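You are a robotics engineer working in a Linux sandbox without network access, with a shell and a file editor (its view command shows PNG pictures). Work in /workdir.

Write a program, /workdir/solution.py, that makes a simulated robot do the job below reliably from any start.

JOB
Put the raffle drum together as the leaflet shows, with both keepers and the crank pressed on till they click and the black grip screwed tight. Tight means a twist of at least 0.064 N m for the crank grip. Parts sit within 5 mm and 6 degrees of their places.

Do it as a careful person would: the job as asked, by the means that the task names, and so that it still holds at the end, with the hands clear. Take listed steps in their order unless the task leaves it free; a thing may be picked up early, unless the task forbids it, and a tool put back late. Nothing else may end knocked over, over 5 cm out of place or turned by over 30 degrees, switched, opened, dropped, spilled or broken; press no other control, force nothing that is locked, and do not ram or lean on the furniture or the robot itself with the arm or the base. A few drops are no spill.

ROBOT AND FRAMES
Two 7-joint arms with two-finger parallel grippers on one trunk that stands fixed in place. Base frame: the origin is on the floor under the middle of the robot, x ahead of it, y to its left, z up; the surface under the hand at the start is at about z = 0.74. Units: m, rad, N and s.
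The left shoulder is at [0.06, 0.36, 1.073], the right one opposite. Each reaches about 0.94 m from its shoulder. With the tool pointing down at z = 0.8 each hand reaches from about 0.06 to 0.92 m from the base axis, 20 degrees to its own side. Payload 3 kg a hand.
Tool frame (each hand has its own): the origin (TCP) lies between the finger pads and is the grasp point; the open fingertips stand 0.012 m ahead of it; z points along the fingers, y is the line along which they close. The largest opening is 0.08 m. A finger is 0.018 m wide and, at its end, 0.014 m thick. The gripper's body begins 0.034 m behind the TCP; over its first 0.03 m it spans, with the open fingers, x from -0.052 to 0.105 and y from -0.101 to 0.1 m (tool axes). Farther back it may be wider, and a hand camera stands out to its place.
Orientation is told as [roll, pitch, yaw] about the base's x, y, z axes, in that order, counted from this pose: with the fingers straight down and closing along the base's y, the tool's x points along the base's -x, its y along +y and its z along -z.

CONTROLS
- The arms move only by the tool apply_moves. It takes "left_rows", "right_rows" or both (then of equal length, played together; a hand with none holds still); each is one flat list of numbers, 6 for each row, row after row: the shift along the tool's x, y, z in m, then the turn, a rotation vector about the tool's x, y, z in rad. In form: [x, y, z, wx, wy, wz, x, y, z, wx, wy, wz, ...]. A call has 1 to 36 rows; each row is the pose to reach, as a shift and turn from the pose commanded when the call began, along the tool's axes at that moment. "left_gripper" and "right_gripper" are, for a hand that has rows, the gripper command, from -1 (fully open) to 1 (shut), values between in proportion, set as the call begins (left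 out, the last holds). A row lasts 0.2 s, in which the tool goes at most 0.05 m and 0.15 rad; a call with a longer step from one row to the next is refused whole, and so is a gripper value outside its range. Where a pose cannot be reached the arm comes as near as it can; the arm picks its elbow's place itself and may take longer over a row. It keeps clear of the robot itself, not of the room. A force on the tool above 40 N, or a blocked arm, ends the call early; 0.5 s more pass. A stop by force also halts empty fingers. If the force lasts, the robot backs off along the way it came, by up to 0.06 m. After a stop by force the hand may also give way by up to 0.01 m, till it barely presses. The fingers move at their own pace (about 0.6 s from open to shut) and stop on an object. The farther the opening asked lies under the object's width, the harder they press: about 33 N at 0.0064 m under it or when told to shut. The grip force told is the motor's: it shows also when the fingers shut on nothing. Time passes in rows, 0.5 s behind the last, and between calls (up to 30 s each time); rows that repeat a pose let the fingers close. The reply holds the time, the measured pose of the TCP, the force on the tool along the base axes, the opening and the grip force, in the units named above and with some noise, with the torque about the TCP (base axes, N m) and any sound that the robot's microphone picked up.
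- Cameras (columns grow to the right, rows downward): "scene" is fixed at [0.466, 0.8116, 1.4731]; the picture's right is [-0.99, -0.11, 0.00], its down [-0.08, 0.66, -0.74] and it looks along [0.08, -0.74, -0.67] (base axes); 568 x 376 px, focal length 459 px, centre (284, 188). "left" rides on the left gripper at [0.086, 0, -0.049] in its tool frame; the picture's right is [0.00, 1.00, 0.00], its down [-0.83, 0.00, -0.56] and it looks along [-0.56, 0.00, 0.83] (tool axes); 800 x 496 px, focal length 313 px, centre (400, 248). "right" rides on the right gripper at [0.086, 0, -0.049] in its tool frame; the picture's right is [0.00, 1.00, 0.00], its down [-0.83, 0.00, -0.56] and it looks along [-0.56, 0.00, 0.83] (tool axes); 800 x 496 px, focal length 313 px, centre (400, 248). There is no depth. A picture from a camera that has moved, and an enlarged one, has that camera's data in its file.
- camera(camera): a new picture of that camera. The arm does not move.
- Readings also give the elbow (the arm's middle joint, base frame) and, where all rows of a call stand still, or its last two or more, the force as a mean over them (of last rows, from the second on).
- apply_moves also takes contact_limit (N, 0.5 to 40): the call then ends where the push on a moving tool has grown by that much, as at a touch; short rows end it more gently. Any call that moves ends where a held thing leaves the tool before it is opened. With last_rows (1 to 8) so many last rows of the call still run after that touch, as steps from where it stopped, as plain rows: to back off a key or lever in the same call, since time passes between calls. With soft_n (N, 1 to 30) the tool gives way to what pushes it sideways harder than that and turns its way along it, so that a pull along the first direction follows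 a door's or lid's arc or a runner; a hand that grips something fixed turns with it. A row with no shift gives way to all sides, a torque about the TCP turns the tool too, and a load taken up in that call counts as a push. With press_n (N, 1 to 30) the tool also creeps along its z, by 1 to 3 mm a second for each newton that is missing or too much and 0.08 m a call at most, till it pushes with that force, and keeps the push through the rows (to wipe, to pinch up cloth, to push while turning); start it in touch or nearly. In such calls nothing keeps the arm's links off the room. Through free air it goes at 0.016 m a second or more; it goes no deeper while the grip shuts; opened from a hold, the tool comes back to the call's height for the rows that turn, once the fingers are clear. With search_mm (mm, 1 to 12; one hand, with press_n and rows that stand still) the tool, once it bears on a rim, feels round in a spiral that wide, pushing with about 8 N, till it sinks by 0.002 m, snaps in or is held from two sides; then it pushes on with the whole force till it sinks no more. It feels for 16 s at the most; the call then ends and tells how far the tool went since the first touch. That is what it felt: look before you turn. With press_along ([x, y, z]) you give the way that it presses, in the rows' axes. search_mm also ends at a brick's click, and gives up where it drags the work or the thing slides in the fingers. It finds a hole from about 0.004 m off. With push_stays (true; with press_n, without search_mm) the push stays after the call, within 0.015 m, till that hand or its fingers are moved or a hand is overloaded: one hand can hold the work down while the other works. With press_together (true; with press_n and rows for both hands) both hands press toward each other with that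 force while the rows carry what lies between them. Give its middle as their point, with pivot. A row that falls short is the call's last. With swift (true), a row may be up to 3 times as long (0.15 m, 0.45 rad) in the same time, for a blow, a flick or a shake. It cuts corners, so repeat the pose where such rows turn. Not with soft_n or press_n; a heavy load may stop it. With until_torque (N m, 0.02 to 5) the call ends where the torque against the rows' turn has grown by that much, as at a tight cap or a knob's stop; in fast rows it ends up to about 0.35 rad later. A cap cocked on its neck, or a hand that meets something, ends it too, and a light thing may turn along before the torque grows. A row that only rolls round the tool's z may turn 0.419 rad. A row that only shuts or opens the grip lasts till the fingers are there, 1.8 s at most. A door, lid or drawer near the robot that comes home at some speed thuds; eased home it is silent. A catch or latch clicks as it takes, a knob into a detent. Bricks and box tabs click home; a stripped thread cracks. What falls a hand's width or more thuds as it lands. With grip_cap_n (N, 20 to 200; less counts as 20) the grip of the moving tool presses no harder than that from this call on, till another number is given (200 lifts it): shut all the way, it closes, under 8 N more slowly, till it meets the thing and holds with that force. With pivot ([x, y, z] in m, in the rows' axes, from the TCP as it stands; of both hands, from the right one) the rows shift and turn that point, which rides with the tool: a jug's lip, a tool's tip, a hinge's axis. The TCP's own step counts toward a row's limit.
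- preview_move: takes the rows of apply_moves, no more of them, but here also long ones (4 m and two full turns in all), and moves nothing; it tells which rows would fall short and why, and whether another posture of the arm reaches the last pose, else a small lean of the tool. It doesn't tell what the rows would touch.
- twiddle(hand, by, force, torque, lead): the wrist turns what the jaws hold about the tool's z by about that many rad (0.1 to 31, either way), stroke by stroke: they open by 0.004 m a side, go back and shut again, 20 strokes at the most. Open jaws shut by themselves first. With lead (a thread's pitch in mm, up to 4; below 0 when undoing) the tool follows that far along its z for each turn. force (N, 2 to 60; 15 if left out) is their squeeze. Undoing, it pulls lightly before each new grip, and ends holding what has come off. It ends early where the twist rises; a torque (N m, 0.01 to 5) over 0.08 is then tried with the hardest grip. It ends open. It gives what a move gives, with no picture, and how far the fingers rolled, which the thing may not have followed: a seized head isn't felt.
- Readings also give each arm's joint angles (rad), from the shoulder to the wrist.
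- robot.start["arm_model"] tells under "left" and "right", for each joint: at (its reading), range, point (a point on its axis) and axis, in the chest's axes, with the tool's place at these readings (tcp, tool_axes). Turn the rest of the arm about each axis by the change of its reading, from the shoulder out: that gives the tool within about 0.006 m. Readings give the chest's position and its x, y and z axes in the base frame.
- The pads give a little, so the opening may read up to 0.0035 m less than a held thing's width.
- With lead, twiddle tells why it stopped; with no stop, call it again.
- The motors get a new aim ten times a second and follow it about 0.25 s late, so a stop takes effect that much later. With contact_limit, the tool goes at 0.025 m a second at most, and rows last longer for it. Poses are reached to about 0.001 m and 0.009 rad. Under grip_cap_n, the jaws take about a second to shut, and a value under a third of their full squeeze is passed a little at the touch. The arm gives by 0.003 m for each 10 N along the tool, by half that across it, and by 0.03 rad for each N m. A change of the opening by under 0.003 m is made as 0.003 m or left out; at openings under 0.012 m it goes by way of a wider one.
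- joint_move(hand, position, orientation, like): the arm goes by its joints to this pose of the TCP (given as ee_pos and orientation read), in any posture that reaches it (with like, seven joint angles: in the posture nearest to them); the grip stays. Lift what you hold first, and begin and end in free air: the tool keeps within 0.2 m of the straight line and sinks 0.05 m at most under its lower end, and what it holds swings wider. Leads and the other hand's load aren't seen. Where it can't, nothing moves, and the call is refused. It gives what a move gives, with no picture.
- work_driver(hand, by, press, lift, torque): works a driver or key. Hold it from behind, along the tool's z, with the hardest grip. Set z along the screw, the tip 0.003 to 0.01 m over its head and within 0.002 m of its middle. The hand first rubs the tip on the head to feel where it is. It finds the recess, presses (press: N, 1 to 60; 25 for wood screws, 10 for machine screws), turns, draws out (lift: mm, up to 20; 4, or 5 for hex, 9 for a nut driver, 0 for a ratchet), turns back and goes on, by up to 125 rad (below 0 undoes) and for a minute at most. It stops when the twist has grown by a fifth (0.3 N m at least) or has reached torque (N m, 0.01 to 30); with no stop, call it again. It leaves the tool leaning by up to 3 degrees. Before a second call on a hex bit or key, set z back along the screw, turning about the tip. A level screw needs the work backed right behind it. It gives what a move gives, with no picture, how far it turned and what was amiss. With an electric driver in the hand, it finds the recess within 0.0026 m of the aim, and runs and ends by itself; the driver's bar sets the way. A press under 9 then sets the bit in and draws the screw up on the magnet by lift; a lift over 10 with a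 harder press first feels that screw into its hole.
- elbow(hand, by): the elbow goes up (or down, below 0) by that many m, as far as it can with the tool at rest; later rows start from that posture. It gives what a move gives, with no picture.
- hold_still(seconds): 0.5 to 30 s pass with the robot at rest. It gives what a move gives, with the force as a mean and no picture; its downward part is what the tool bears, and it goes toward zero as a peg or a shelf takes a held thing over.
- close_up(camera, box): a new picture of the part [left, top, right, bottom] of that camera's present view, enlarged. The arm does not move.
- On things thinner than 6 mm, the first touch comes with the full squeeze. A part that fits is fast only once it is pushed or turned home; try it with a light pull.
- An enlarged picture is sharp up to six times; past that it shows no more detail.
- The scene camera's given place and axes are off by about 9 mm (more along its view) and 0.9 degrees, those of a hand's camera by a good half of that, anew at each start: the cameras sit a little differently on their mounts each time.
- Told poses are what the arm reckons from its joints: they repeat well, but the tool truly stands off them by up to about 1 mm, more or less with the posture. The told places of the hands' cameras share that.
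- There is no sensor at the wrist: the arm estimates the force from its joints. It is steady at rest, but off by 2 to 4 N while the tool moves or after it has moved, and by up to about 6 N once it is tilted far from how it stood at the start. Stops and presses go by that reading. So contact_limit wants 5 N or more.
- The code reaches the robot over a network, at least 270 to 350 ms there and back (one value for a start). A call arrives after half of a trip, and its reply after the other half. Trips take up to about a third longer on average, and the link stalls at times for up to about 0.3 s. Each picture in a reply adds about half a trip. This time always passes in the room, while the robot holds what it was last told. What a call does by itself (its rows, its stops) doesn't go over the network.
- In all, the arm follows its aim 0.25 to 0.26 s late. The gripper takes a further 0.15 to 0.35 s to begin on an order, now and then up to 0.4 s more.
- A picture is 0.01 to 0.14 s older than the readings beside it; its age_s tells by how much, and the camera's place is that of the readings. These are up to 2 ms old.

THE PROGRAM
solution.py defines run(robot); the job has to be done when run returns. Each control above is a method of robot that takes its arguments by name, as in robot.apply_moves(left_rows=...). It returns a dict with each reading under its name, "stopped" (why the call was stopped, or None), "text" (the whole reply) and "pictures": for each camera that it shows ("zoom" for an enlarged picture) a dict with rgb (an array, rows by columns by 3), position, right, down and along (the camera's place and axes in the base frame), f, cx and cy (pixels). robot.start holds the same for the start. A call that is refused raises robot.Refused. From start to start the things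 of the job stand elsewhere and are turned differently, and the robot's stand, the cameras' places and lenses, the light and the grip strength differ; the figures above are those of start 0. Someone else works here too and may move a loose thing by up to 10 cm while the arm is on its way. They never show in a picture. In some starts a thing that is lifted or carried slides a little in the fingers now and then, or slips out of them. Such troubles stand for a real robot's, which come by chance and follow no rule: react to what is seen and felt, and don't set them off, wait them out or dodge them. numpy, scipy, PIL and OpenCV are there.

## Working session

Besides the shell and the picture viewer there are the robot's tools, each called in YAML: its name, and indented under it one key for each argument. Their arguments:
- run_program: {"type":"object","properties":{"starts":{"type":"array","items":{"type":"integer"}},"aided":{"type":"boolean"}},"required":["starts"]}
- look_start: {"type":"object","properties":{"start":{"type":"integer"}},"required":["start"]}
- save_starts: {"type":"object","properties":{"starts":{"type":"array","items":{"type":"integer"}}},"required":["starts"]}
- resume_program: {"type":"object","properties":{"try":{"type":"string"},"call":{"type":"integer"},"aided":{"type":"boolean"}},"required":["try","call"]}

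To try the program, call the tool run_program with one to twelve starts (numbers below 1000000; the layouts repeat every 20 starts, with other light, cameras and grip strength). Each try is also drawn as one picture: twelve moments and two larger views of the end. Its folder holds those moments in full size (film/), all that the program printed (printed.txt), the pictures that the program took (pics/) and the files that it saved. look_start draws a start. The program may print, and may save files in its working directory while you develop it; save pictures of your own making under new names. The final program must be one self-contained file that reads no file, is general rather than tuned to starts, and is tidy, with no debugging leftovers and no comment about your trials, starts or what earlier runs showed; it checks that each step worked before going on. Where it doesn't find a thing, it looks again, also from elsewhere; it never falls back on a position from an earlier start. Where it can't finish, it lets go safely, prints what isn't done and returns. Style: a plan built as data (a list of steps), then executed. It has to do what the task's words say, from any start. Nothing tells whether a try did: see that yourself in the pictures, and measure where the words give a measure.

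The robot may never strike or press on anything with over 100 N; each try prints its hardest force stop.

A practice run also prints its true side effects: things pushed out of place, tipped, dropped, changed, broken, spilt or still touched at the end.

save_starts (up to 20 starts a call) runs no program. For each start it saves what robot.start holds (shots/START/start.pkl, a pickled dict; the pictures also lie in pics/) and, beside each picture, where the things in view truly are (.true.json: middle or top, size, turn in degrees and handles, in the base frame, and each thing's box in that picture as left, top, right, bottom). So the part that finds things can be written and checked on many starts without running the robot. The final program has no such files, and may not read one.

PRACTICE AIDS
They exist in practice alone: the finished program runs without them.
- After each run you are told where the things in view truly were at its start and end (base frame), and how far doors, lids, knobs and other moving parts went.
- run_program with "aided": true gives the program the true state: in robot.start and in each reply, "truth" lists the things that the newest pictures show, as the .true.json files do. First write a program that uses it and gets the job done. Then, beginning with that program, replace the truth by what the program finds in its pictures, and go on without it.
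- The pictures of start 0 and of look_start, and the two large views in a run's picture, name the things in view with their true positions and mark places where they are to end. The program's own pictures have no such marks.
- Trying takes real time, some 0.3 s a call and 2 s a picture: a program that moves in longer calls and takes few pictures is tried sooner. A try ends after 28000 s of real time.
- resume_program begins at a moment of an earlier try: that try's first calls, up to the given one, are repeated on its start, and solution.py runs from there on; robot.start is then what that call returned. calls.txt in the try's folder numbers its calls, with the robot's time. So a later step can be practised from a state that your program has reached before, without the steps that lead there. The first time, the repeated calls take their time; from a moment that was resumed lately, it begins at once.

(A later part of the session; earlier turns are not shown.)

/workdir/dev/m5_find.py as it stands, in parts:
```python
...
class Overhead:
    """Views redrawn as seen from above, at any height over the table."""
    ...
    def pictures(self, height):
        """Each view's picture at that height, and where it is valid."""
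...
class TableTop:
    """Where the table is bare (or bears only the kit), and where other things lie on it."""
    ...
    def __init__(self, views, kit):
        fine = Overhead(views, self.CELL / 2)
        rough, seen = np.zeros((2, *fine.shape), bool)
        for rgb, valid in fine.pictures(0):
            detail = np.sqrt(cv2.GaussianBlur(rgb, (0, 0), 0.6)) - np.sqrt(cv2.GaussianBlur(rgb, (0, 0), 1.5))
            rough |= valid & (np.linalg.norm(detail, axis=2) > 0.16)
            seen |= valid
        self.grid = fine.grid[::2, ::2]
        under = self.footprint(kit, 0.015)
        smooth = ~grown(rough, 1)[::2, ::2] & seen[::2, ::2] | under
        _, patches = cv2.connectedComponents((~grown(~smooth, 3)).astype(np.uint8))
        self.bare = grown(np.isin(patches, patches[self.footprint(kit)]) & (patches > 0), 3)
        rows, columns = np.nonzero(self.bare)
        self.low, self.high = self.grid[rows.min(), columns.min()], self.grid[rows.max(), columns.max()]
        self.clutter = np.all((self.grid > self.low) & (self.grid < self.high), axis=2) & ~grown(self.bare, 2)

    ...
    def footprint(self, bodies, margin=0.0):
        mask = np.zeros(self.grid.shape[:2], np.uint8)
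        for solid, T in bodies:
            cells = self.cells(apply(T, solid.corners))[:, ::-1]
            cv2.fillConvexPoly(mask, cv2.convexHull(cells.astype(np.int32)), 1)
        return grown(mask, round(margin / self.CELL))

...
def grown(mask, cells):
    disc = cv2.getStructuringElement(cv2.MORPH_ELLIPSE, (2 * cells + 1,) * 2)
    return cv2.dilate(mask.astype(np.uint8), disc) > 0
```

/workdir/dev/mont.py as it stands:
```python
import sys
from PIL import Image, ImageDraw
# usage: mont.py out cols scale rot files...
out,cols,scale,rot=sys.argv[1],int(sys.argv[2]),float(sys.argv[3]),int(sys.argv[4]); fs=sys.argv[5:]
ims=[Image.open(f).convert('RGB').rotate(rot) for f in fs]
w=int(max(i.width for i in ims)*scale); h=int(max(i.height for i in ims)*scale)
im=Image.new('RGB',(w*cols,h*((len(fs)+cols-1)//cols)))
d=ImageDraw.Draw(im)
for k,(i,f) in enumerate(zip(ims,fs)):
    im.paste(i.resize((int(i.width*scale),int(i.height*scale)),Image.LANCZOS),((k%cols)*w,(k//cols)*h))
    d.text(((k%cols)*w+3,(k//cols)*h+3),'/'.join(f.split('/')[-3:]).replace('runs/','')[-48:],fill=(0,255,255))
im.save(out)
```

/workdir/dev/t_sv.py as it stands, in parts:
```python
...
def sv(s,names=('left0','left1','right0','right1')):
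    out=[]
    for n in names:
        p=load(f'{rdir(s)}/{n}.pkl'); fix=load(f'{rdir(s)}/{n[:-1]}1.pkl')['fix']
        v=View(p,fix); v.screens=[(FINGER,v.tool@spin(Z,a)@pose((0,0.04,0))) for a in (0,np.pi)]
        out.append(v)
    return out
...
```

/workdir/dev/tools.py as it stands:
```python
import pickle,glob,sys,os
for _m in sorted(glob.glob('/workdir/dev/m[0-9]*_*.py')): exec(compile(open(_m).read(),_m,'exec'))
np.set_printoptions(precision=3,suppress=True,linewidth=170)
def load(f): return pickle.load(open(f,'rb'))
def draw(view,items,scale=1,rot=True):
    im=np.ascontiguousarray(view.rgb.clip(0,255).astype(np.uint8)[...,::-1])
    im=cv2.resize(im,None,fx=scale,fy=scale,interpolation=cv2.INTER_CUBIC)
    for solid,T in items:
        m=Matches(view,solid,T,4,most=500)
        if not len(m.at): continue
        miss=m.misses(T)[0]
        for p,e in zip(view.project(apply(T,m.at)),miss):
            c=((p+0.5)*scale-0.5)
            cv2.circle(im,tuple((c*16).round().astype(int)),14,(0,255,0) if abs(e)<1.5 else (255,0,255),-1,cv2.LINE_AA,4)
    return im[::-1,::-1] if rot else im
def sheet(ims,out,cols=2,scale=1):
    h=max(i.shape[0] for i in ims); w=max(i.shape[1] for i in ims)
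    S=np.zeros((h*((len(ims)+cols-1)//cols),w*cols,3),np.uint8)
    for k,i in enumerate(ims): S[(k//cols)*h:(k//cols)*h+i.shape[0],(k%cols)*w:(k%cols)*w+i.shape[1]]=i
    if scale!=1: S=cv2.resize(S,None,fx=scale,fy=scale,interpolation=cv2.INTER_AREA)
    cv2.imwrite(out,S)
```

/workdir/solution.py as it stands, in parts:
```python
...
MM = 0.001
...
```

View /workdir/pics/a.png

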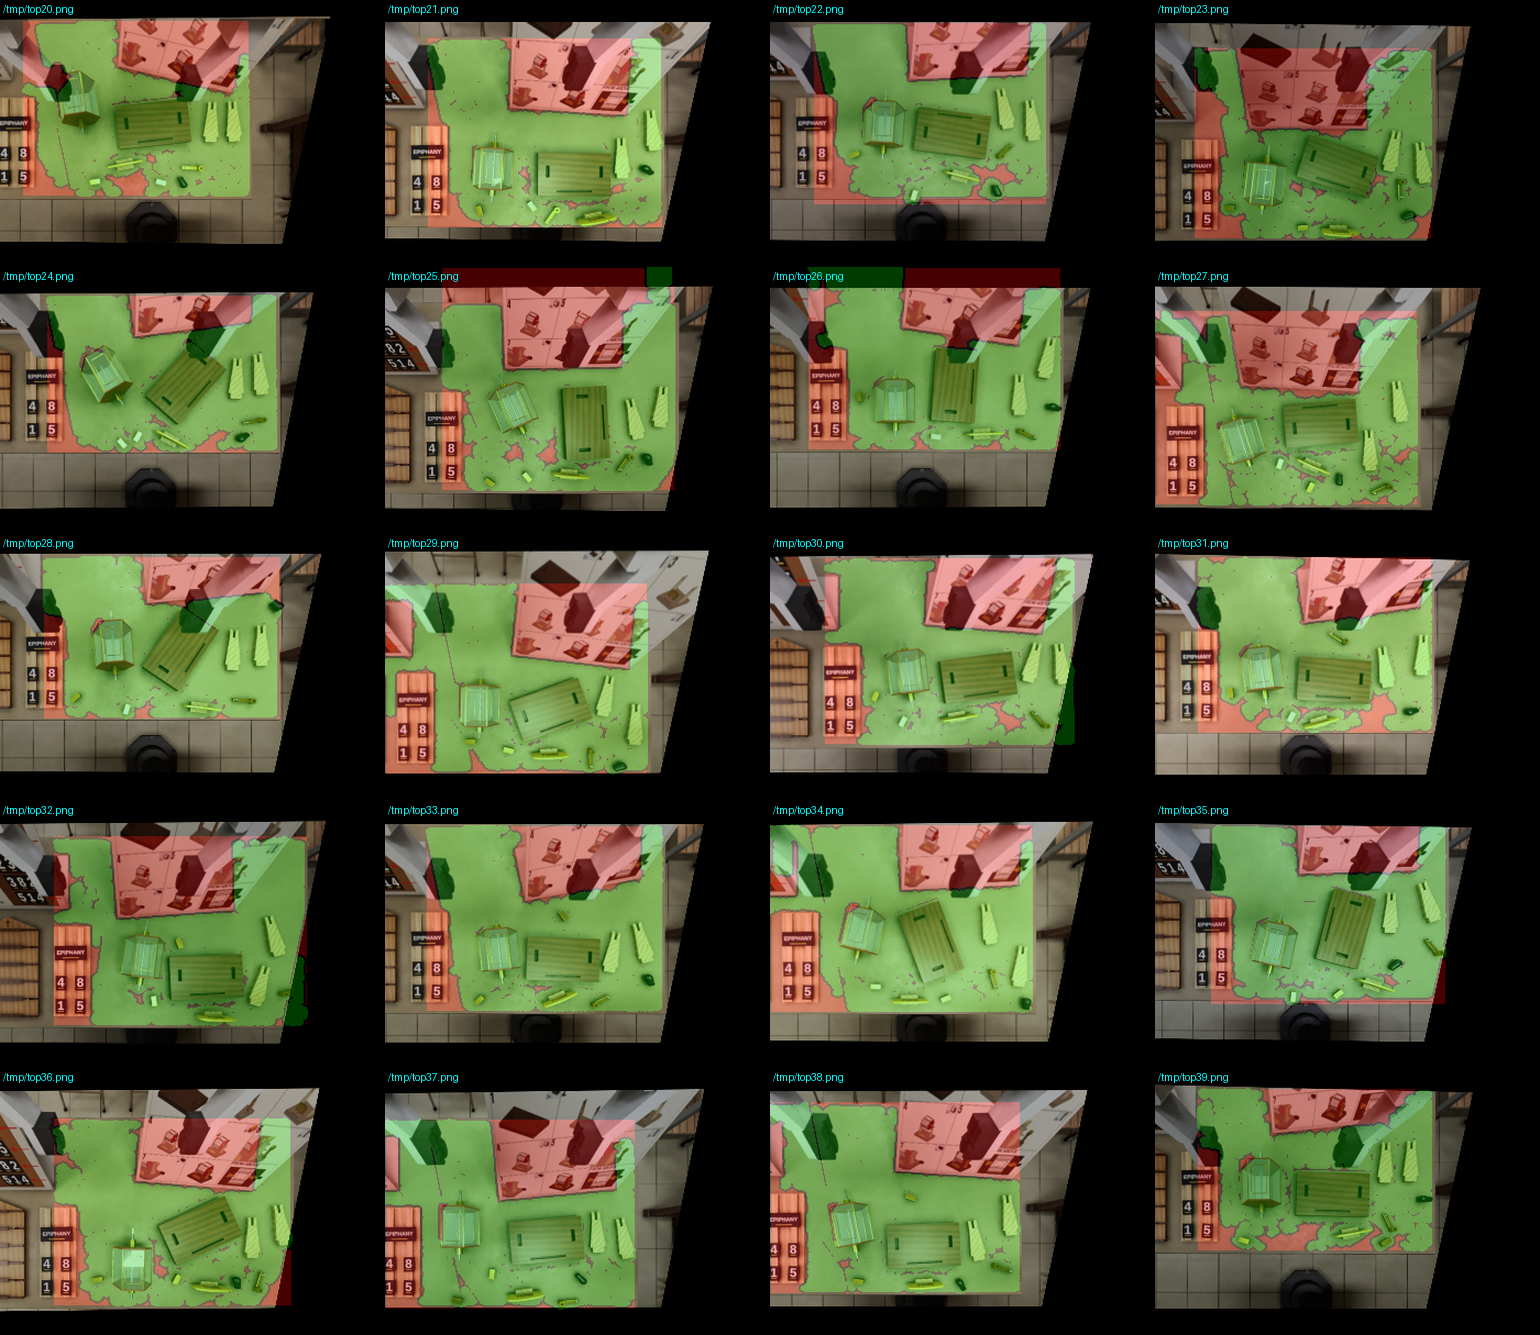

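```bash
cd /workdir && python3 - <<'EOF'
p='/workdir/dev/m5_find.py'; s=open(p).read()
a=s.index("        rough, seen = np.zeros((2, *fine.shape), bool)"); b=s.index("        _, patches =")
s=s[:a]+'''        rough, seen = np.zeros((2, *fine.grid[::2, ::2].shape[:2]), int)
        for rgb, valid in fine.pictures(0):
            detail = np.sqrt(cv2.GaussianBlur(rgb, (0, 0), 0.6)) - np.sqrt(cv2.GaussianBlur(rgb, (0, 0), 1.5))
            valid = ~grown(~valid, 2)
            rough += grown(valid & (np.linalg.norm(detail, axis=2) > 0.2), 2)[::2, ::2]
            seen += valid[::2, ::2]
        self.grid = fine.grid[::2, ::2]
        smooth = np.where(seen > 0, rough < seen.clip(max=2), self.footprint(kit, 0.05)) | self.footprint(kit, 0.008)
'''+s[b:]
s=s.replace("& ~grown(self.bare, 2)","& ~grown(self.bare, 3)")
open(p,'w').write(s)
EOF
cat > dev/t_top.py <<'EOF'
__name__='x'
exec(open('/workdir/dev/t_sv.py').read())
K=[LEAFLETS,BASES,DRUMS,POSTS,POSTS,SIGNS,RESTS,CRANKS,GRIPS,KEEPERS,KEEPERS]
for s in range(20,40):
    V=sv(s); Ts,_=load(f'/workdir/dev/data/w{s}.pk'); taken=[(k.solid,T) for k,T in zip(K,Ts)]
    for v in V: v.screens+=taken
    top=TableTop(V,taken[1:])
    im=next(Overhead(V[1:],4*MM).pictures(0))[0][:top.bare.shape[0],:top.bare.shape[1]]*0.7; im[top.bare]+=(0,60,0); im[top.clutter]+=(70,0,0)
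    cv2.imwrite(f'/tmp/top{s}.png',im.clip(0,255).astype(np.uint8)[::-1,::-1,::-1])
    pickle.dump((Ts,top.__dict__),open(f'/workdir/dev/data/w{s}.pk','wb'))
EOF
python3 dev/t_top.py;  python3 dev/mont.py pics/a.png 5 0.85 0 /tmp/top??.png
```

```text
(no output)
```

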